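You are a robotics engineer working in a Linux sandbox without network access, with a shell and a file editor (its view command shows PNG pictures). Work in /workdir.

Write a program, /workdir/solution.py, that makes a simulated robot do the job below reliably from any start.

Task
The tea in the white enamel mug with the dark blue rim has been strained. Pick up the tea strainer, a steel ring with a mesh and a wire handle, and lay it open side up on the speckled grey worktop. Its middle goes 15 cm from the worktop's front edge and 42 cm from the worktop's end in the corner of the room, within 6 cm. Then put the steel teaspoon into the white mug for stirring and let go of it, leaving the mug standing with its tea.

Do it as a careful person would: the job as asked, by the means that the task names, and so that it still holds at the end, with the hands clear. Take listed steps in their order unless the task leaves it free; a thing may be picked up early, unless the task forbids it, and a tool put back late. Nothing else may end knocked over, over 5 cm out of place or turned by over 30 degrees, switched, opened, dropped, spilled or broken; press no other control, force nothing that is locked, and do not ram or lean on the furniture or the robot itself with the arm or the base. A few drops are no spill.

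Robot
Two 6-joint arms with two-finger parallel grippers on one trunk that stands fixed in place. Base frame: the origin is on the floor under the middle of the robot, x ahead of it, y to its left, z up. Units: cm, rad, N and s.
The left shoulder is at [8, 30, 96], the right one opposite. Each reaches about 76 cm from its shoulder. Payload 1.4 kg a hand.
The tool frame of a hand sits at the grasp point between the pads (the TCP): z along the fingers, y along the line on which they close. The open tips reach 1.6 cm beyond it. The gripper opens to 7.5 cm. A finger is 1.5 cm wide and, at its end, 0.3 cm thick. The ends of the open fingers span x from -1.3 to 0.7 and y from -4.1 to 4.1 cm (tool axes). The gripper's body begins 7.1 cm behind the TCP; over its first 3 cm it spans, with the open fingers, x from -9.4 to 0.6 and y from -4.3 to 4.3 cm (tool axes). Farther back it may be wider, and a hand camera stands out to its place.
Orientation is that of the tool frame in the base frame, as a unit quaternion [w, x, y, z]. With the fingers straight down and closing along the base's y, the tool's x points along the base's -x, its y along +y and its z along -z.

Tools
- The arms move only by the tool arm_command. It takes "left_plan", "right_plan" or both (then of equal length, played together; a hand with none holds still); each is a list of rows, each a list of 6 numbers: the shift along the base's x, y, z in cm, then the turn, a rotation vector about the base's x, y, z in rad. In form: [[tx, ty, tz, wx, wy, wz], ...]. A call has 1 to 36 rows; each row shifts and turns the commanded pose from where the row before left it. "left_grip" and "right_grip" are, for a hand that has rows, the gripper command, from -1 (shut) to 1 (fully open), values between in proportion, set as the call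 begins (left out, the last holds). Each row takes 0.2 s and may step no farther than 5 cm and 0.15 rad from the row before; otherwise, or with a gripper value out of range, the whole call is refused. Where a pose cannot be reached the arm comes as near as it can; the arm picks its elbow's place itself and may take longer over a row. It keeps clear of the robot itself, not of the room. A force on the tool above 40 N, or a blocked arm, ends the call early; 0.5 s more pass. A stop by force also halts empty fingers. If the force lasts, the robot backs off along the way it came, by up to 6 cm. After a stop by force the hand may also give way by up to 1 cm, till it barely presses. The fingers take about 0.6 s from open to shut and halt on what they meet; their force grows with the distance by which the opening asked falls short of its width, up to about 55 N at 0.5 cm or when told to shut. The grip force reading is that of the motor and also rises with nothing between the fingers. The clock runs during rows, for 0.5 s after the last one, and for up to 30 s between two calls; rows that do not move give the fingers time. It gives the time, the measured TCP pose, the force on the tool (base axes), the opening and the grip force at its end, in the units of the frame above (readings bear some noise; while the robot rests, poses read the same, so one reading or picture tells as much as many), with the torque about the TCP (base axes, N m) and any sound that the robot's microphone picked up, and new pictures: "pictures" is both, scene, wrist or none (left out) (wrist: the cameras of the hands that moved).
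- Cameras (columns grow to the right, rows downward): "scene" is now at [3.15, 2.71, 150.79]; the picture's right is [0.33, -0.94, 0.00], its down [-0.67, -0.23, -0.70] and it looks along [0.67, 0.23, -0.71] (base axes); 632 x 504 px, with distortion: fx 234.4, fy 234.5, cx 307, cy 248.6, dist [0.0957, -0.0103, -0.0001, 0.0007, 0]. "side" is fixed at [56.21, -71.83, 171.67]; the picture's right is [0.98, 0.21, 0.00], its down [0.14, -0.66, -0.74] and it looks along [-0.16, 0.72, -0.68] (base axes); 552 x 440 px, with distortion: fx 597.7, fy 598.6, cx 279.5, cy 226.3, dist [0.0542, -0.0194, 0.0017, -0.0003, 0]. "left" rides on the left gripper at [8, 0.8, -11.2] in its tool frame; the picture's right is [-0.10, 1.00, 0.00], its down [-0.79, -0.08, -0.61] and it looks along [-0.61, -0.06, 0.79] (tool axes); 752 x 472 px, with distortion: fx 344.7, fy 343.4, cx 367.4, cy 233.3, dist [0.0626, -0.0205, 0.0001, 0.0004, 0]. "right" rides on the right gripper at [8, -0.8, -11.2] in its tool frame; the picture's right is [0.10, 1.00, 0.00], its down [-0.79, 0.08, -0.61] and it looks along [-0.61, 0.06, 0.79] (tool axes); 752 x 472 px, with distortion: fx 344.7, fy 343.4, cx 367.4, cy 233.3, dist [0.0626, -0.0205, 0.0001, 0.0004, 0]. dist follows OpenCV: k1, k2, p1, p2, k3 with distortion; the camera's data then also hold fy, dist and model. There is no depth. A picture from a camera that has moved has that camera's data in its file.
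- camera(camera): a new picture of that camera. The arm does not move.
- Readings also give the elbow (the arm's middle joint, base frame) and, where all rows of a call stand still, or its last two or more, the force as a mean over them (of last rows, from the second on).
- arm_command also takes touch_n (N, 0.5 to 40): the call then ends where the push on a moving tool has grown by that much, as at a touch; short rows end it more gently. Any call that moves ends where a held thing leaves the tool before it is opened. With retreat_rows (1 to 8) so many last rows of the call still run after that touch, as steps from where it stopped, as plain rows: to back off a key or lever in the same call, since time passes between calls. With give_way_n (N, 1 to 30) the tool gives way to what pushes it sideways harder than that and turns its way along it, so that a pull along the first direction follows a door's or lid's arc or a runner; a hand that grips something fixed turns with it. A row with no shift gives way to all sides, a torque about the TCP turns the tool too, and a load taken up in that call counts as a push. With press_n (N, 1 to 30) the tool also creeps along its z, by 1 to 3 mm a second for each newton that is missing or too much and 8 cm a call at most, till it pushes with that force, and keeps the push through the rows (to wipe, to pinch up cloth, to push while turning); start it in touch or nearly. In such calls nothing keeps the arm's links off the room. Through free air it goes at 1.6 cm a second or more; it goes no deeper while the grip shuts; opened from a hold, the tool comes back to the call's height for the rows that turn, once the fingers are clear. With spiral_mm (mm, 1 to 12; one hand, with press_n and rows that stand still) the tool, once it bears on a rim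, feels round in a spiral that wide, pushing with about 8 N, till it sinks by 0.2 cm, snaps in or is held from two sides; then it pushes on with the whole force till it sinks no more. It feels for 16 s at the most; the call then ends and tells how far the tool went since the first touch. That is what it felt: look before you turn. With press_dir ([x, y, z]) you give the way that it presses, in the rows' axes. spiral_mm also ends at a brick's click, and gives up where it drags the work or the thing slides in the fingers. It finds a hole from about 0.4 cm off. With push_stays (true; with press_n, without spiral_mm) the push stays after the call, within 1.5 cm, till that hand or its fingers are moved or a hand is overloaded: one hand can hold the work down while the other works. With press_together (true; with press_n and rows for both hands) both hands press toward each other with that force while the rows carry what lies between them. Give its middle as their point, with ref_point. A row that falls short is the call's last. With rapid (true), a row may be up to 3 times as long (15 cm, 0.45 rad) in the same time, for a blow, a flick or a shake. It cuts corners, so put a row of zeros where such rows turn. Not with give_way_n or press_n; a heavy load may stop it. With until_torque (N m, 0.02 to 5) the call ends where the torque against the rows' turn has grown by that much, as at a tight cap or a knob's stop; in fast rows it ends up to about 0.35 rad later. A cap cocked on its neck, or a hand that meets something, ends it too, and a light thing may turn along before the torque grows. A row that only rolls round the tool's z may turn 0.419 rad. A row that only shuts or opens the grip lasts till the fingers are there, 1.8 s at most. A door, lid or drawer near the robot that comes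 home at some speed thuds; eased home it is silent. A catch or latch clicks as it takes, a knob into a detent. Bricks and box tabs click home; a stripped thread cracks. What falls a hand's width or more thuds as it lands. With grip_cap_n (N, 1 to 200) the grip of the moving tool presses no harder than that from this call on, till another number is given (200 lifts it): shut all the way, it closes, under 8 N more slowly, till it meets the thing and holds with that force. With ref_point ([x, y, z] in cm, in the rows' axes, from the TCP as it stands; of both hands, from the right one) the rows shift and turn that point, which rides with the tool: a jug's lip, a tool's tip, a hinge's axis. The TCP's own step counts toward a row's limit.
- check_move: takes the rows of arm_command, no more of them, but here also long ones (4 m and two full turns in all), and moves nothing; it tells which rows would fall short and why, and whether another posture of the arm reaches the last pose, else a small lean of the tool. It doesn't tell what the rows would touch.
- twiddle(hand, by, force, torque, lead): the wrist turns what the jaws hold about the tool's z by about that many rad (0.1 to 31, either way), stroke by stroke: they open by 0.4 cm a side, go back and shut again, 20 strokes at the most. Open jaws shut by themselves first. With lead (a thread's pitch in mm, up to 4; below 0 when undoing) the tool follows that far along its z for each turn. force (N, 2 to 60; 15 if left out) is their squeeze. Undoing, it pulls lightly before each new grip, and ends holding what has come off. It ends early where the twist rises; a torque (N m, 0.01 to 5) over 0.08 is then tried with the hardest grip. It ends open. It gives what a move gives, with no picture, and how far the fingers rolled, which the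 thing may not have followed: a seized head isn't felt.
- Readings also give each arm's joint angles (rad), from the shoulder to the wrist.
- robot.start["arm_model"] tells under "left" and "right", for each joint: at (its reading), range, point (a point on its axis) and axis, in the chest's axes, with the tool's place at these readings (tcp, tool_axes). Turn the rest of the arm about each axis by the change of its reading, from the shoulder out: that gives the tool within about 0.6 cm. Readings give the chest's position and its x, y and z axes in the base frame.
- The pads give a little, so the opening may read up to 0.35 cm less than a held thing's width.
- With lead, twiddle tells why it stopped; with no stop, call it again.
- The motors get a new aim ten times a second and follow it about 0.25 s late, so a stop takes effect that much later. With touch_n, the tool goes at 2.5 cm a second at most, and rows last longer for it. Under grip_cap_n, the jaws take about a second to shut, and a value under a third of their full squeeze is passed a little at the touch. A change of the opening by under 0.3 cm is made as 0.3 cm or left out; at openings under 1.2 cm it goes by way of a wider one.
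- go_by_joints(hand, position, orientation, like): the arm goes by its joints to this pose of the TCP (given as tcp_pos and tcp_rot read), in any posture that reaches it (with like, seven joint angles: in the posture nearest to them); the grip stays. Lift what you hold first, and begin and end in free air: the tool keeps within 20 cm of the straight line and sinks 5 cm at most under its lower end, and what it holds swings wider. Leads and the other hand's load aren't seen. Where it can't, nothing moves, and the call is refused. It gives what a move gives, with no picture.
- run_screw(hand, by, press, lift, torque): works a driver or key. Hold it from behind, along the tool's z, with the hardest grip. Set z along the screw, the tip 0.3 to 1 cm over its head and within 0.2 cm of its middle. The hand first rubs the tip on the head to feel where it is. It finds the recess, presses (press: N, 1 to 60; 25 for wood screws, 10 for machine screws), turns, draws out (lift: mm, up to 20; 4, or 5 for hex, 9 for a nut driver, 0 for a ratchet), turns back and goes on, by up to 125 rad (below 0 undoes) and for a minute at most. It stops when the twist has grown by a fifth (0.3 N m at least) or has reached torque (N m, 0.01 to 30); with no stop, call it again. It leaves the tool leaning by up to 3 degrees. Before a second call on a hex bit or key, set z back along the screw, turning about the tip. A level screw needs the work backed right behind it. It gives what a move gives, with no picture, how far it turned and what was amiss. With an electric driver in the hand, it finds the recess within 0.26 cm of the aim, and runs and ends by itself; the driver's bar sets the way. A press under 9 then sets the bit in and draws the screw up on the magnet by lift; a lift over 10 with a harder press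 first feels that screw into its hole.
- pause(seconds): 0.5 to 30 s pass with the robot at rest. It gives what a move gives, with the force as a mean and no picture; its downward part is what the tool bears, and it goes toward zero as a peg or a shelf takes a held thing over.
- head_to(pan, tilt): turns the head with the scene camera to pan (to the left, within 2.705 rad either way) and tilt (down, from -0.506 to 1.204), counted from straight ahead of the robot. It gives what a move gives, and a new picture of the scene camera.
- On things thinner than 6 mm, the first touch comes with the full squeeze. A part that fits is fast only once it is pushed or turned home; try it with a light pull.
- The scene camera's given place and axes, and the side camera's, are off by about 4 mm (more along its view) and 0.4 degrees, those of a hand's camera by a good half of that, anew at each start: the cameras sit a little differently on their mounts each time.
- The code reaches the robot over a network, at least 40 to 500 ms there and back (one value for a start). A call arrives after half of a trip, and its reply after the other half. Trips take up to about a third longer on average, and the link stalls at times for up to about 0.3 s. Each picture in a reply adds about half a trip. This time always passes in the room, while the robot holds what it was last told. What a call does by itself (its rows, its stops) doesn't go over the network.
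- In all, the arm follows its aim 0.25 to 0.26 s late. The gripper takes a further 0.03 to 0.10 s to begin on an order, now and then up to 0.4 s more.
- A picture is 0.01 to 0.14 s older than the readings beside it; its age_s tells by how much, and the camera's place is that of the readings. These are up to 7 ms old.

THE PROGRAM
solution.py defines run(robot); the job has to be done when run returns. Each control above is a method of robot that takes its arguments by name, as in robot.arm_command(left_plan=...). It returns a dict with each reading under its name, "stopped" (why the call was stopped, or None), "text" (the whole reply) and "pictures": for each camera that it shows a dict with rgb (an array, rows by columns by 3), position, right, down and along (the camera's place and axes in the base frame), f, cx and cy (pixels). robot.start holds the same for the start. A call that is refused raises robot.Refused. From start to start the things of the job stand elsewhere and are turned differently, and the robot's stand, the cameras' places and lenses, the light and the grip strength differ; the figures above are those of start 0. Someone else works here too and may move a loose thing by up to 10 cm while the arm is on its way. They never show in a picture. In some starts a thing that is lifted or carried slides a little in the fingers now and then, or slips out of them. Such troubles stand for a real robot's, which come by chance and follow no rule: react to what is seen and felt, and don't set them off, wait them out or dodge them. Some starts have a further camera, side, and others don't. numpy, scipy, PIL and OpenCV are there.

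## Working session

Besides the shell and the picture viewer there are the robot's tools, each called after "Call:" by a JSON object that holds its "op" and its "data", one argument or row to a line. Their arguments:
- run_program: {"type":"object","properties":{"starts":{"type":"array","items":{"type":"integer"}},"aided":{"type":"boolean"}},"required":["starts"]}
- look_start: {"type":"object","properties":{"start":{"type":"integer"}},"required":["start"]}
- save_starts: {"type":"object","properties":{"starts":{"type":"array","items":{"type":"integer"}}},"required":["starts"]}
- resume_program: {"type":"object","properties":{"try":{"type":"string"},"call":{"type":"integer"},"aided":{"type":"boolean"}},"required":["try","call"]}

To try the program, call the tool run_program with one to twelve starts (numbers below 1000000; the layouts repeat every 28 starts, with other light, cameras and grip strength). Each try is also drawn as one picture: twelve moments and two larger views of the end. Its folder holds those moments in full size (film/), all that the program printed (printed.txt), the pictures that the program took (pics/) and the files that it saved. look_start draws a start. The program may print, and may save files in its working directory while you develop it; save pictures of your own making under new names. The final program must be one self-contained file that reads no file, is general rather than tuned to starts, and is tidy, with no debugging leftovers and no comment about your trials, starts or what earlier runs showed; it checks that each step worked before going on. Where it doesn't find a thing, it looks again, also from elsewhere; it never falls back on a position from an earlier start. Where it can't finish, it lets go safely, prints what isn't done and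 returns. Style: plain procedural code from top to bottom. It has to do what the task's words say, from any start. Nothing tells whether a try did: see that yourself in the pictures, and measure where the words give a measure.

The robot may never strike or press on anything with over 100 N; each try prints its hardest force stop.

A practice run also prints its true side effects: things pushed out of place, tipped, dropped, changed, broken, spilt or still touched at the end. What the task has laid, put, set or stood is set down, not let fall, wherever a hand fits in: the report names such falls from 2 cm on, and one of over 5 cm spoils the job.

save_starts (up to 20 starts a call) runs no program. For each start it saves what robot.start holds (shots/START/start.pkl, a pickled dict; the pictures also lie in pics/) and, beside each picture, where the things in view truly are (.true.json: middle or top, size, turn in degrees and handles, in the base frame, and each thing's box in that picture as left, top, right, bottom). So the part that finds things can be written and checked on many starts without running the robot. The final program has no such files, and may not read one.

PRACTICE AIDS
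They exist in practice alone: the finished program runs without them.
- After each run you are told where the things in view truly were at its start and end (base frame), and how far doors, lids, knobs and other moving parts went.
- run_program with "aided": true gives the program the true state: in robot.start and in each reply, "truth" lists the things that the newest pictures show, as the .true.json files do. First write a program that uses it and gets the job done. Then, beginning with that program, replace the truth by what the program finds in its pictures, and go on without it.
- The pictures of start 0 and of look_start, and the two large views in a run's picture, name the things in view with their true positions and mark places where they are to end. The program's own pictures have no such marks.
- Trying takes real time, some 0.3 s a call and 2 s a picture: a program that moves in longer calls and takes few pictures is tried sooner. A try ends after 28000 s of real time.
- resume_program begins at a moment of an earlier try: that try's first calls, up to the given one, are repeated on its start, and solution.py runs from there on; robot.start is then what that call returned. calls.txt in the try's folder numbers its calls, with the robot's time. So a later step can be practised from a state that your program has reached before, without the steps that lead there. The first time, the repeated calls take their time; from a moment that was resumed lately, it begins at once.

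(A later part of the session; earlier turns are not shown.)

```bash
cd /workdir && cat src/30_plan.py
```

```text
# ---------------------------------------------------------------- choosing grips and places

STRAINER_OPENING, SPOON_OPENING, RELEASE_OPENING = 5.0, 3.4, 2.6
SPOON_TILTS = [-30, -20, -10, 0, 10, 15, 20, 25, 30, 35, 40, 45, 50]


def backed_off(tools, back, up):
    return shift(0, 0, up) @ tools @ shift(0, 0, -back)


def gripping_cost(job, hand, tools, opening, cost):
    """Like awkwardness, for the whole way of the fingers from opening to shut."""
    worst = np.zeros(len(tools))
    for part in (1.0, 0.5, 0.0):
        worst = np.maximum(worst, awkwardness(job, hand, tools, part * opening, np.where(np.isfinite(worst), cost, np.inf)))
    return worst


def plan_look(job, hand, near, points, distance):
    """A tool pose close to near from which the hand's camera looks down on points from about that distance."""
    steps = np.arange(-18, 19, 3)
    dx, dy, dz, nod = combinations(steps, steps, np.arange(0, 16, 3), [-15, 0, 15, 30, 45])
    tools = shift(dx, dy, dz) @ near @ turn("y", -nod)
    sight = {**job[hand]["sight"], "hidden": np.pad(job[hand]["sight"]["hidden"][30:-30, 30:-30], 30, constant_values=1)}
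    hide_gripper(sight, np.eye(4), opening_of(job, hand))
    hidden = seen_at(sight, sight["hidden"], *at(np.linalg.inv(tools), points).T).mean(0)
    ray = at(tools, sight["eye"]) - points.mean(0)
    steepness = np.degrees(np.arctan2(ray[:, 2], np.hypot(ray[:, 0], ray[:, 1])))
    cost = (12 * hidden + ((np.linalg.norm(ray, axis=1) - distance) / 8) ** 2 + (np.maximum(0, 60 - steepness) / 20) ** 2
            + np.sqrt(dx ** 2 + dy ** 2 + dz ** 2) / 15 + np.abs(nod) / 40 + np.maximum(0, 1 - dz / 3))
    cost = awkwardness(job, hand, tools, opening_of(job, hand), cost)
    check(np.isfinite(cost.min()), f"the {hand} hand has nowhere to look from")
    i = np.argmin(cost); note('  look', dx[i], dy[i], dz[i], nod[i], 'hid', hidden[i], 'steep', steepness[i], 'cost', cost[i]) #DEV
    return tools[np.argmin(cost)]


def strainer_hold(along, tilt):
    return shift(along, 0, 0) @ pointing_down(tilt) @ shift(0, 0, -0.3)


def strainer_places(job):
    """Poses in which the strainer may be let go, bowl on the worktop, and what speaks against each."""
    steps = np.arange(-4, 4.1, 1.0)
    dx, dy, yaw = combinations(steps, steps, np.arange(-180, 180, 15))
    goal = strainer_goal(job)
    flat = shift(goal[0] + dx, goal[1] + dy, WORKTOP + BOWL_DEPTH) @ turn("z", yaw) @ shift(-STRAINER_MIDDLE, 0, 0)
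    balls = at(flat, STRAINER_BALLS[:, :3])
    gap = (gap_to_things(job, balls) - STRAINER_BALLS[:, 3]).min(1)
    ring_off = np.linalg.norm(flat[:, :2, 3] - goal, axis=1)
    cost = (np.hypot(dx, dy) / 3) ** 2 + 0.4 * np.maximum(0, ring_off - 3.5) + 3 * np.maximum(0, 1 - gap / 3.5) ** 2
    cost[(gap < 0.8) | (np.hypot(dx, dy) > TOLERANCE - 1.5) | (balls[..., 0].min(1) < job["front"] + 1)] = np.inf
    best = np.argsort(cost)[:500]
    return flat[best], cost[best]


def plan_laying(job, hand, hold, places):
    """The best tool pose for letting go of the strainer, and its cost."""
    flat, place_cost = places
    index, slope, roll = combinations(np.arange(len(flat)), [9, 4, 0], [-40, -25, -12, 0, 12, 25, 40])
    index = index.astype(int)
    tools = flat[index] @ turn("y", -slope) @ turn("x", roll) @ hold
    lower_tip = at(tools, FINGERTIP)[:, 2] - STRAINER_OPENING / 2 * np.abs(tools[:, 2, 1])
    cost = place_cost[index] + (9 - slope) / 9 + (roll / 20) ** 2 + 2 * np.maximum(0, WORKTOP - lower_tip)
    cost = awkwardness(job, hand, tools, STRAINER_OPENING, cost)
    cost = awkwardness(job, hand, backed_off(tools, 1, 4), STRAINER_OPENING, cost)
    return tools[np.argmin(cost)], cost.min()


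def plan_strainer(job, strainer):
    """The hand, its pose on the strainer's handle before it shuts and its hold afterwards."""
    along, tilt, skew, roll = combinations([-11.6, -10.8, -9.0, -7.0], np.arange(-20, 46, 5), [-20, -10, 0, 10, 20],
                                           np.arange(-28, 29, 4))
    grips = shift(along, 0, 0) @ turn("x", roll) @ turn("z", skew) @ strainer_hold(0, tilt)
    tools = strainer @ grips
    base_cost = np.abs(skew) / 3 + (roll / 13) ** 2 + ((tilt - 20) / 40) ** 2
    base_cost[at(tools, FINGERTIP)[:, 2] < WORKTOP + FINGERTIP_RADIUS] = np.inf
    places = strainer_places(job)
    best_cost, best = np.inf, None
    for hand in HANDS:
        cost = gripping_cost(job, hand, tools, STRAINER_OPENING, base_cost)
        cost = awkwardness(job, hand, backed_off(tools, 2.5, 2.5), STRAINER_OPENING, cost)
        for lean in np.unique(tilt):
            i = np.argmin(np.where(tilt == lean, cost, np.inf))
            if tilt[i] == lean and cost[i] < best_cost:
                hold = turn("x", roll[i]) @ strainer_hold(along[i], lean)
                total = cost[i] + plan_laying(job, hand, hold, places)[1]
                if total < best_cost:
                    best_cost, best = total, (hand, grips[i], hold)
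                    NOTE = (hand, along[i], lean, skew[i], roll[i], cost[i], total) #DEV
    check(best, "no grip on the strainer is within reach")
    note('strainer plan', NOTE) #DEV
    return best


def spoon_grip(along, flip, tilt, skew=0.0, roll=0.0):
    """The tool in the lying spoon's frame, fingertips on the worktop at both sides of the handle."""
    return (shift(along, 0, FINGERTIP_RADIUS) @ turn("x", roll) @ turn("z", flip + skew) @ pointing_down(tilt)
            @ shift(*-FINGERTIP))


def spoon_hold(spoon, tool):
    """How the fingers hold the lying spoon once they have shut on it at this tool pose."""
    local = np.linalg.inv(spoon) @ tool
    tilt = np.degrees(np.arctan2(-tool[2, 0], -tool[2, 2]))
    return spoon_grip(at(local, FINGERTIP)[0], 180.0 * (local[1, 1] < 0), tilt)


def plan_dipping(job, hand, hold):
    """Tool poses with the spoon's bowl over the mug and down in it, and their cost."""
    azimuth, slope, spin, height = combinations(np.arange(0, 360, 15), [52, 58, 66, 76, 88], np.arange(0, 360, 15),
                                                [0.8, 1.6, 2.4, 3.2])
    attitude = turn("z", azimuth) @ turn("y", slope) @ turn("x", spin) @ shift(*-SPOON_TIP) @ hold
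    ahead = at(turn("z", azimuth), [1, 0, 0]).T / np.tan(np.radians(slope))
    x, y = job["mug"][:2, 3]
    inside = shift(x + 3.0 * ahead[0], y + 3.0 * ahead[1], WORKTOP + height) @ attitude
    over = shift(x + 0.5 * ahead[0], y + 0.5 * ahead[1], WORKTOP + MUG_HEIGHT + 2.5) @ attitude
    cost = awkwardness(job, hand, inside, RELEASE_OPENING, np.abs(slope - 64) / 15 + 2 * (height - 0.8))
    cost = awkwardness(job, hand, over, 1.0, cost)
    cost = awkwardness(job, hand, backed_off(inside, 4, 1), RELEASE_OPENING, cost)
    best = np.argmin(cost)
    job['dip'] = (azimuth[best], slope[best], spin[best], height[best], cost[best]) #DEV
    return over[best], inside[best], cost[best]


def dipping_costs(job):
    """For each hand and way of holding the spoon (along, flip, tilt) that gets it into the mug, the cost of that."""
    costs = {(hand, along, flip, tilt): plan_dipping(job, hand, spoon_grip(along, flip, tilt))[2]
             + ((tilt - 30) / 50) ** 2 + flip / 360
             for hand in HANDS for along in (-3.8, -2.8) for flip in (0, 180) for tilt in SPOON_TILTS}
    return {way: cost for way, cost in costs.items() if np.isfinite(cost)}


def picking_cost(job, hand, tools, cost, opening=SPOON_OPENING):
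    """Adds to cost what speaks against going down on the worktop at these tool poses."""
    cost = cost + 2 * np.maximum(0, job["front"] + 0.8 - at(tools, FINGERTIP)[:, 0])
    cost = gripping_cost(job, hand, tools, opening, cost)
    return awkwardness(job, hand, backed_off(tools, 2.5, 2.0), opening, cost)


def spoon_places(job, dipping):
    """Free places where the spoon would lie well for being taken to the mug, and their cost."""
    x, y, yaw = combinations(job["front"] + np.arange(3.5, 26, 2.0), np.arange(-30, 31, 2.0), np.arange(-180, 180, 15))
    places = shift(x, y, WORKTOP) @ turn("z", yaw)
    balls = at(places, SPOON_BALLS[:, :3])
    gap = np.minimum(gap_to_things(job, balls), balls[..., 0] - job["front"]) - SPOON_BALLS[:, 3]
    places, gap = places[gap.min(1) > 1.5], gap.min(1)[gap.min(1) > 1.5]
    cost = np.full(len(places), np.inf)
    for (hand, *way), onward in sorted(dipping.items(), key=lambda item: item[1]):
        worth_it = np.where(onward < np.minimum(cost, cost.min(initial=np.inf) + 6), onward, np.inf)
        cost = np.minimum(cost, picking_cost(job, hand, places @ spoon_grip(*way), worth_it))
    cost += 2 * np.maximum(0, 1 - gap / 4.5) + 0.3 * np.maximum(0, job["front"] + 8 - places[:, 0, 3])
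    best = np.argsort(cost)[:2000]
    return places[best], cost[best]


def plan_spoon(job, spoon, regrip):
    """How to take the spoon: hand, grip and opening, and a tool pose to put it down at if it must be turned first.

    regrip is the cost of taking it twice.
    """
    dipping = dipping_costs(job)
    along, flip, tilt, skew, roll, width = combinations([-5.0, -3.8, -2.8, -1.2, 0.6], [0, 180], SPOON_TILTS,
                                                        np.arange(-48, 49, 12), [-16, -8, 0, 8, 16], [SPOON_OPENING, 2.3])
    opening = width / np.cos(np.radians(skew)) + 1.5 * np.abs(np.tan(np.radians(skew)))
    grips = spoon_grip(along, flip, tilt, skew, roll)
    base_cost = np.abs(skew) / 12 + (roll / np.interp(along, [-3.3, 0.5], [6, 12])) ** 2 + SPOON_OPENING - width
    base_cost += 0.6 * np.maximum(0, -2.8 - along) ** 2
    picking = {hand: picking_cost(job, hand, spoon @ grips, base_cost, opening) for hand in HANDS}
    best_cost, best = np.inf, None
    for hand in HANDS:
        cost = picking[hand] + [dipping.get((hand, *way), np.inf) for way in zip(along, flip, tilt)]
        i = np.argmin(cost)
        if cost[i] < best_cost:
            best_cost, best = cost[i], (hand, grips[i], opening[i], None)
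            NOTE = (hand, along[i], flip[i], tilt[i], skew[i], roll[i], picking[hand][i], cost[i]) #DEV
    if best_cost < regrip + min(dipping.values(), default=np.inf):
        note('spoon plan', NOTE) #DEV
        return best
    places, place_cost = spoon_places(job, dipping)
    place_cost += 0.05 * np.linalg.norm(places[:, :2, 3] - spoon[:2, 3], axis=1)
    index, lean = combinations(np.arange(len(places)), np.arange(-45, 46, 15))
    index = index.astype(int)
    for hand in HANDS:
        tried = set()
        for i in np.argsort(picking[hand]):
            if not regrip + picking[hand][i] + place_cost.min(initial=np.inf) < best_cost:
                break
            if (along[i], flip[i], tilt[i]) in tried:
                continue
            tried.add((along[i], flip[i], tilt[i]))
            hold = spoon_grip(along[i], flip[i], tilt[i])
            tools = places[index] @ turn("x", lean) @ hold
            cost = regrip + picking[hand][i] + place_cost[index] + (lean / 35) ** 2
            cost = picking_cost(job, hand, tools, np.where(cost < best_cost, cost, np.inf))
            if cost.min() < best_cost:
                best_cost, best = cost.min(), (hand, grips[i], opening[i], tools[np.argmin(cost)])
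                k = np.argmin(cost); NOTE = (hand, along[i], flip[i], tilt[i], skew[i], roll[i], picking[hand][i], 'to', *places[index[k], :2, 3], heading(places[index[k]]), lean[k], place_cost[index[k]], cost[k]) #DEV
    check(best, "no grip on the spoon is within reach")
    note('spoon plan', NOTE) #DEV
    return best


def strainer_goal(job):
    return np.array([job["front"] + FROM_FRONT, job["end"] - FROM_END])
```

```bash
cd /workdir && cat src/10_head.py
```

```text
"""Lay the tea strainer on the worktop, then stand the teaspoon in the enamel mug.

Lengths are in cm and in the base frame. A pose is a 4 x 4 matrix; most functions take whole stacks of them.
"""
import cv2
import numpy as np
from scipy import ndimage
from scipy.spatial.transform import Rotation

HANDS = ("left", "right")
UP = np.array([0.0, 0.0, 1.0])

# The job.
FROM_FRONT, FROM_END, TOLERANCE = 15.0, 42.0, 6.0

# Sizes of the furniture and the things.
WORKTOP, SLAB = 91.0, 5.4
FREE_DEPTH = 36.0  # the arms stay out of the strip along the back wall, where the tall things and the glassware stand

# Mug frame: origin on the worktop under the axis, handle along +x. Balls are x, y, z, radius.
MUG_RADIUS, MUG_HEIGHT = 4.3, 8.0
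MUG_BALLS = np.array([[0, 0, 0, 4.0], [5.2, 0, 0, 1.0], [6.6, 0, 0, 1.0]])
BLUE_MUG_SIZE = (0.95, 0.95, 1.19)

# Strainer frame: origin in the ring's centre, handle along -x, open side +z.
RING_RADIUS, BOWL_DEPTH, HANDLE_END, STRAINER_MIDDLE = 3.25, 3.0, -13.8, -4.7
SLOPE_ON_MUG, SLOPE_ON_WORKTOP = 21.0, 13.0
STRAINER_BALLS = np.array([[0, 0, 0, 3.3], [4, 0, 0, 0.7]] + [[x, 0, 0, 0.8] for x in (-5, -7, -9, -11, -13)])
STRAINER_WIRE = np.array([[-3.2, 0.93, 0], [-5.1, 0.6, 0], [-13.0, 0.83, 0], [-13.5, 0.57, 0], [-13.6, 0, 0]])
STRAINER_BOWL = [(3.5, 0.15), (3.5, -0.25), (3.2, -0.35), (3.0, -1.3), (2.5, -2.2), (1.6, -2.85), (0.1, -3.05)]

# Spoon frame: origin on the worktop under the middle of the lying spoon, bowl along +x.
SPOON_TIP = np.array([7.0, 0.0, 0.7])
SPOON_BALLS = np.array([[5.5, 0, 1.2, 1.5], [3.8, 0, 1.2, 1.3]] + [[x, 0, 0.6, 0.6] for x in (-6.5, -4.5, -2.5, -0.5, 1.5)])
SPOON_SHAPE = np.array([  # x, and there the half width, the height and the bowl's depth
    [-7.0, -6.8, -6.3, -5.5, -4.0, -2.0, 0.00, 1.50, 2.40, 2.80, 3.30, 4.00, 4.80, 5.60, 6.30, 6.80, 7.00],
    [0.17, 0.39, 0.43, 0.42, 0.39, 0.31, 0.22, 0.18, 0.22, 0.54, 1.00, 1.31, 1.36, 1.13, 0.78, 0.46, 0.12],
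    [0.23, 0.17, 0.14, 0.12, 0.25, 0.65, 1.08, 1.28, 1.30, 1.27, 1.22, 1.18, 1.12, 1.04, 0.97, 0.92, 0.90],
    [0.00, 0.00, 0.00, 0.00, 0.00, 0.00, 0.00, 0.00, 0.00, 0.23, 0.45, 0.78, 0.98, 0.90, 0.60, 0.25, 0.00]])

# The hand in its tool frame: one finger as x, z, radius and the rest, with the camera on its stalk, as balls.
FINGER = np.array([[0.35, 1.3, 0.3], [-0.5, 0.5, 0.3], [0.3, 0.2, 0.4], [-1.3, -0.4, 0.4], [0.1, -1.4, 0.6],
                   [-2.2, -1.6, 0.6], [-0.3, -3.3, 1.0], [-3.6, -3.4, 0.9], [-0.6, -5.8, 1.35], [-3.4, -5.8, 1.35],
                   [-6.0, -5.8, 1.1]])
HAND_BALLS = np.array([[x, y, z, 1.6] for x in (-1.0, -4.4, -7.9) for y in (-2.8, 0.0, 2.8) for z in (-7.3, -9.0)]
                      + [[-4.4, 0, z, 3.0] for z in (-11, -14, -17)]
                      + [[x, 0, -13.3, 1.0] for x in (1.0, 4.0, 6.5)] + [[9.3, y, -13.0, 1.8] for y in (-0.8, 0.8)])
FINGER_CORNERS = np.array([[0.7, -0.05, 1.7], [0.7, 0.4, 1.7], [0.7, 2.3, -5.6], [0.7, 2.3, -7.5], [0.7, -0.05, -7.0],
                           [-7.0, -0.1, -7.0], [-7.0, -0.1, -5.5]])
FINGERTIP = np.array([0.35, 0.0, 1.3])
FINGERTIP_RADIUS = 0.3
FULL_OPENING = 7.5

# The grid on which obstacles are mapped, and the number of directions in which edges are looked for.
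MAP_CORNER, MAP_STEP, MAP_SHAPE = np.array([20.0, -60.0]), 0.25, (360, 560)
DIRECTIONS = 16


class Setback(Exception):
    """A step didn't work out."""


def check(condition, trouble):
    if not condition:
        raise Setback(trouble)


# ---------------------------------------------------------------- poses

def combinations(*axes):
    """Every combination of the given values, as one flat array for each axis."""
    return [a.ravel().astype(float) for a in np.meshgrid(*axes, indexing="ij")]


def shift(x, y, z):
    x, y, z = np.broadcast_arrays(x, y, z)
    pose = np.zeros(x.shape + (4, 4)) + np.eye(4)
    pose[..., :3, 3] = np.stack([x, y, z], -1)
    return pose


def turn(axis, degrees):
    angle = np.radians(degrees)
    i, j = {"x": (1, 2), "y": (2, 0), "z": (0, 1)}[axis]
    pose = np.zeros(np.shape(angle) + (4, 4)) + np.eye(4)
    pose[..., i, i] = pose[..., j, j] = np.cos(angle)
    pose[..., j, i], pose[..., i, j] = np.sin(angle), -np.sin(angle)
    return pose


def at(pose, points):
    """Where points given in the frame of each pose lie."""
    points = np.asarray(points, float)
    if points.ndim == 1:
        return pose[..., :3, :3] @ points + pose[..., :3, 3]
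    return points @ np.swapaxes(pose[..., :3, :3], -1, -2) + pose[..., None, :3, 3]


def heading(pose):
    return np.degrees(np.arctan2(pose[..., 1, 0], pose[..., 0, 0]))


def pointing_down(tilt):
    """The tool with its fingers down, leaning toward +x by tilt, its camera on the -x side."""
    return turn("y", 180.0 - tilt)


def between(start, end, count):
    """Poses on the straight way from start to end, both included."""
    part = np.linspace(0, 1, count)[:, None]
    swing = Rotation.from_matrix(end[:3, :3] @ start[:3, :3].T).as_rotvec()
    poses = shift(*(start[:3, 3] + part * (end[:3, 3] - start[:3, 3])).T)
    poses[:, :3, :3] = Rotation.from_rotvec(part * swing).as_matrix() @ start[:3, :3]
    return poses


# ---------------------------------------------------------------- the arm's geometry

def read_arm(model, chest):
    """Link lengths and joint ranges, in the angles that joints_for uses."""
    used = [0, 1, 3, 4, 5, 6]
    points, axes = np.array(model["point"], float)[used], np.array(model["axis"], float)[used]
    tool = shift(*(model["tcp"] + chest))
    tool[:3, :3] = np.array(model["tool_axes"]).T
    outward = np.cross(axes[1], UP)
    wrist = points[5] + axes[5] * ((points[4] - points[5]) @ axes[5])
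    chain = [complex((p - points[0]) @ outward, p[2]) for p in (*points[1:4], wrist)]
    arm = {"base": points[0] * [1, 1, 0] + chest, "shoulder": chain[0], "links": np.abs(np.diff(chain)),
           "wrist": tool[:3, :3].T @ (wrist - model["tcp"])}
    sense = np.sign([axes[0][2], -1, -1, -1, axes[4] @ np.cross(tool[:3, 2], axes[1]), axes[5] @ tool[:3, 2]])
    play = (np.array(model["range"]) - np.array(model["at"])[:, None])[used]
    ends = joints_for(arm, tool)[0][:, None] + sense[:, None] * play
    arm["low"], arm["high"] = ends.min(1), ends.max(1)
    return arm


def in_arm_plane(yaw, point):
    """A point of the arm's upright plane, given as outward + 1j * up, as a vector in space."""
    return np.stack([point.real * np.cos(yaw), point.real * np.sin(yaw), point.imag], -1)


def joints_for(arm, tool):
    """The joint angles for tool poses, and the length that the arm has to spare there."""
    upper, fore, link = arm["links"]
    wrist = at(tool, arm["wrist"]) - arm["base"]
    yaw = np.arctan2(wrist[..., 1], wrist[..., 0])
    local = (turn("z", -np.degrees(yaw)) @ tool)[..., :3, :3]
    pitch = np.arctan2(local[..., 2, 2], local[..., 0, 2])
    swing = np.arcsin(np.clip(local[..., 1, 2], -1, 1))
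    hinge = local[..., 2, :] * np.cos(pitch)[..., None] - local[..., 0, :] * np.sin(pitch)[..., None]
    roll = np.arctan2(hinge[..., 1], -hinge[..., 0])
    span = np.hypot(wrist[..., 0], wrist[..., 1]) + 1j * wrist[..., 2] - link * np.exp(1j * pitch) - arm["shoulder"]
    bend = np.arccos(np.clip((np.abs(span) ** 2 - upper ** 2 - fore ** 2) / (2 * upper * fore), -1, 1))
    lift = np.angle(span) + np.arctan2(fore * np.sin(bend), upper + fore * np.cos(bend))
    return np.stack([yaw, lift, -bend, pitch - lift + bend, swing, roll], -1), upper + fore - np.abs(span)


def arm_chain(arm, joints):
    """Elbow, end of the forearm and direction of the wrist link in the arm's plane."""
    ways = np.exp(1j * np.cumsum(joints[..., 1:4], -1))
    elbow = arm["shoulder"] + arm["links"][0] * ways[..., 0]
    return elbow, elbow + arm["links"][1] * ways[..., 1], ways[..., 2]


def tool_for(arm, joints):
    _, forearm, way = arm_chain(arm, joints)
    wrist = arm["base"] + in_arm_plane(joints[..., 0], forearm + arm["links"][2] * way)
    angles = np.degrees(joints)
    return (shift(*np.moveaxis(wrist, -1, 0)) @ turn("z", angles[..., 0]) @ turn("y", -np.angle(way, deg=True))
            @ turn("z", angles[..., 4]) @ turn("y", 90.0) @ turn("z", angles[..., 5]) @ shift(*-arm["wrist"]))


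def joint_room(arm, joints):
    return np.minimum(joints - arm["low"], arm["high"] - joints).min(-1)


def within_reach(arm, tool):
    """A tool pose, leaned just as much as it takes for the arm to reach it."""
    x, y, z = combinations(*[np.arange(-12, 12.1, 1.5)] * 3)
    tools = tool @ turn("x", x) @ turn("y", y) @ turn("z", z)
    joints, spare = joints_for(arm, tools)
    lean = np.where((spare > 0.4) & (joint_room(arm, joints) > 0.015), x * x + 0.4 * y * y + z * z, np.inf)
    check(np.isfinite(lean.min()), "a pose is out of reach")
    return tools[np.argmin(lean)]


def arm_balls(arm, tools, opening, load=None):
    """Balls that cover the load, the fingers, the hand and the arm, in that order: centres and radii."""
    parts = [] if load is None else [(tools, load)]
    parts += [(tools @ shift(0, side * opening / 2, 0), np.c_[FINGER[:, 0], side * FINGER[:, 2], FINGER[:, 1:]])
              for side in (-1, 1)]
    parts.append((tools, HAND_BALLS))
    joints = joints_for(arm, tools)[0]
    elbow, forearm, way = arm_chain(arm, joints)
    flat = np.stack([forearm + way * (arm["links"][2] - 1.5 + 6j), forearm + way * (2 + 3j)]
                    + [forearm + (elbow - forearm) * part for part in np.linspace(0, 1, 7)], -1)
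    centres = [at(pose, balls[:, :3]) for pose, balls in parts] + [arm["base"] + in_arm_plane(joints[..., :1], flat)]
    radii = [balls[:, 3] for _, balls in parts] + [np.full(flat.shape[-1], 4.0)]
    return np.concatenate(centres, -2), np.concatenate(radii)


def held_balls(hold, balls):
    """A held thing's balls in the tool frame; hold is the tool's pose in the thing's frame."""
    return np.c_[at(np.linalg.inv(hold), balls[:, :3]), balls[:, 3]]


# ---------------------------------------------------------------- room to move

def outside_corner(a, b):
    """Signed distance from the region where both a and b are negative."""
    return np.hypot(np.maximum(a, 0), np.maximum(b, 0)) + np.minimum(np.maximum(a, b), 0)


def gap_to_things(job, centres):
    """Distance of points from the enamel mug's wall and from all else that stands on the worktop."""
    height = centres[..., 2] - WORKTOP
    from_axis = np.linalg.norm(centres[..., :2] - job["mug"][:2, 3], axis=-1)
    gap = outside_corner(np.abs(from_axis - MUG_RADIUS + 0.15) - 0.15, height - MUG_HEIGHT)
    cells = np.moveaxis((centres[..., :2] - MAP_CORNER) / MAP_STEP, -1, 0)
    for top, distance in job["clutter"] + job["loose"]:
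        gap = np.minimum(gap, outside_corner(ndimage.map_coordinates(distance, cells, order=1, mode="nearest"),
                                             height - top))
    return gap


def clearance(job, hand, tools, opening, load=None, touching=False):
    """The least gap round the arm at each tool pose. With touching, fingers and load may meet the worktop."""
    centres, radii = arm_balls(job[hand], tools, opening, load)
    to_worktop = outside_corner(job["front"] - centres[..., 0], centres[..., 2] - WORKTOP) - radii
    if touching:
        to_worktop = to_worktop[..., 2 * len(FINGER) + (0 if load is None else len(load)):]
    return np.minimum(to_worktop.min(-1), (gap_to_things(job, centres) - radii).min(-1))


def awkwardness(job, hand, tools, opening, cost):
    """Adds to cost how tight each tool pose is for the joints and in the room; infinite if it won't do."""
    joints, spare = joints_for(job[hand], tools)
    room = joint_room(job[hand], joints)
    cost = cost + 2.5 * np.maximum(0, 1 - room / 0.22) ** 2 + 3 * np.maximum(0, 1 - spare / 4) ** 2
    cost[(room < 0.05) | (spare < 0.7)] = np.inf
    for failed in job[hand]["failed"]:
        cost += 2 * np.maximum(0, 1 - np.linalg.norm(joints - failed, axis=-1) / 0.5)
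    possible = np.flatnonzero(np.isfinite(cost))
    for first in range(0, len(possible), 4000):
        batch = possible[first:first + 4000]
        gap = clearance(job, hand, tools[batch], np.broadcast_to(opening, cost.shape)[batch], touching=True)
        cost[batch] += np.where(gap < 0.4, np.inf, 3 * np.maximum(0, 1 - gap / 3) ** 2)
    return cost


# ---------------------------------------------------------------- moving

def tool_pose(job, hand):
    w, x, y, z = job["reply"][hand + "_tcp_rot"]
    pose = shift(*job["reply"][hand + "_tcp_pos"])
    pose[:3, :3] = Rotation.from_quat([x, y, z, w]).as_matrix()
    return pose


def opening_of(job, hand):
    return job["reply"][hand + "_opening"]


def command(job, hand, path, **options):
    """Plays the poses of a path as rows, and keeps track of the pose that the arm is told to hold."""
    turns = Rotation.from_matrix(path[1:, :3, :3] @ np.swapaxes(path[:-1, :3, :3], 1, 2)).as_rotvec()
    rows = np.c_[np.diff(path[:, :3, 3], axis=0), turns].tolist()
    reply = job["reply"] = job["robot"].arm_command(**{hand + "_plan": rows}, **options)
    aim = job[hand]["aim"] = tool_pose(job, hand)
    check(not reply["stopped"], reply["stopped"])
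    if "out of reach" not in reply["text"]:
        aim[:] = path[-1]
    elif "short by 0.0 cm" in reply["text"]:
        aim[:, 3] = path[-1, :, 3]


def hold_still(job, hand, rows, **options):
    command(job, hand, np.array([job[hand]["aim"]] * (rows + 1)), **options)


def follow(job, hand, path, pace):
    """Plays a closely sampled path at about pace cm a row."""
    turns = Rotation.from_matrix(path[1:, :3, :3] @ np.swapaxes(path[:-1, :3, :3], 1, 2)).magnitude()
    way = np.r_[0, np.cumsum(np.maximum(np.linalg.norm(np.diff(path[:, :3, 3], axis=0), axis=1), 28 * turns))]
    stations = np.searchsorted(way, np.linspace(0, way[-1], int(way[-1] / pace) + 2)[1:-1])
    path = path[np.r_[0, stations, -1].astype(int)]
    for first in range(0, len(path) - 1, 36):
        command(job, hand, path[first:first + 37])
        short = job[hand]["aim"][:3] - path[first:first + 37][-1, :3]
        check(np.abs(short).max() < 0.15, f"the {hand} arm falls short of its way")


def go_straight(job, hand, goal, pace=1.5):
    follow(job, hand, between(job[hand]["aim"], within_reach(job[hand], goal), 200), pace)


def detour(arm, goal, rise, ahead, lead, lag, count):
    """Tool poses on a way to goal joint by joint, with the shoulder raised and the tool further ahead in between."""
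    start, end = np.clip(joints_for(arm, np.array([arm["aim"], goal]))[0], arm["low"] + 0.01, arm["high"] - 0.01)
    part = np.linspace(0, 1, count)
    bulge = np.sin(np.pi / 2 * np.interp(part, [0, 0.3, 0.7, 1], [0, 1, 1, 0]))
    joints = start + np.interp(part, [lead, 1 - lag], [0, 1])[:, None] * (end - start)
    joints[:, 1] += rise * bulge
    return shift(ahead * bulge, 0, 0) @ tool_for(arm, joints)


def travel(job, hand, goal, load=None):
    """Goes to goal by a way that keeps clear of the things, and a load low and over the worktop."""
    arm = job[hand]
    goal = within_reach(arm, goal)
    best_cost, best = np.inf, None
    for rise, ahead, lead, lag in zip(*combinations([0, 0.08, 0.16, 0.26, 0.4, 0.6], [0, 4, 8], [0, 0.25], [0, 0.25])):
        path = detour(arm, goal, rise, ahead, lead, lag, 41)
        joints, spare = joints_for(arm, path)
        gap = clearance(job, hand, path, opening_of(job, hand), load)
        wanted = np.minimum(*(gap[i] + 0.3 * np.linalg.norm(path[:, :3, 3] - path[i, :3, 3], axis=1) for i in (0, -1)))
        cost = np.max(np.minimum(wanted, 4.0) - gap) + 2 * rise + 0.05 * ahead + 0.2 * (lead + lag)
        if load is not None:
            x, _, z = at(path, load[:, :3].mean(0)).T
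            cost += 0.5 * np.mean(np.maximum(0, job["front"] + 4 + 0.3 * (z - WORKTOP) - x))
        possible = min(joint_room(arm, joints).min(), spare.min()) > -1e-6 and gap.min() > min(0.8, gap[0], gap[-1]) - 0.3
        if possible and cost < best_cost:
            best_cost, best = cost, (rise, ahead, lead, lag)
    check(best, f"the {hand} arm has no clear way")
    follow(job, hand, detour(arm, goal, *best, 401), 3.0 if load is None else 2.0)


def set_opening(job, hand, opening, force=200.0):
    hold_still(job, hand, 3 if force == 200 else 8, **{hand + "_grip": 2 * opening / FULL_OPENING - 1}, grip_cap_n=force)


def settle(job, hand, goal):
    """Goes straight to goal and takes out what the soft joints leave between the tool and it."""
    go_straight(job, hand, goal, 1.0)
    for _ in range(2):
        miss = goal[:3, 3] - tool_pose(job, hand)[:3, 3]
        if np.linalg.norm(miss) > 0.3:
            go_straight(job, hand, shift(*np.clip(0.8 * miss, -1, 1)) @ job[hand]["aim"])


def touch_down(job, hand, depth, push=-np.inf):
    """Lowers the hand in small steps until it no longer follows them and bears push, by depth at the most."""
    heights = [tool_pose(job, hand)[2, 3]]
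    F = [job["reply"][hand + "_force"][2]] #DEV
    for _ in range(round(depth / 0.4)):
        go_straight(job, hand, shift(0, 0, -0.4) @ job[hand]["aim"])
        heights.append(tool_pose(job, hand)[2, 3])
        F.append(job["reply"][hand + "_force"][2]) #DEV
        if len(heights) > 3 and heights[-4] - heights[-1] < 0.5 and job["reply"][hand + "_force"][2] > push:
            break
    note('  touch', -np.diff(heights), F, 'lag', heights[-1] - job[hand]["aim"][2, 3]) #DEV


def park(job, hand):
    """Draws the open hand back and aside, clear of the worktop and out of the head's view."""
    outward = 40.0 * np.sign(job[hand]["base"][1])
    goal = shift(*job[hand]["base"]) @ turn("z", outward) @ shift(19, 0, 8) @ pointing_down(25.0)
    if "mug" not in job:
        go_straight(job, hand, goal, 3.0)
    elif np.linalg.norm(goal[:3, 3] - job[hand]["aim"][:3, 3]) > 2:
        travel(job, hand, goal)
    if opening_of(job, hand) < FULL_OPENING - 0.5:
        set_opening(job, hand, FULL_OPENING)
```

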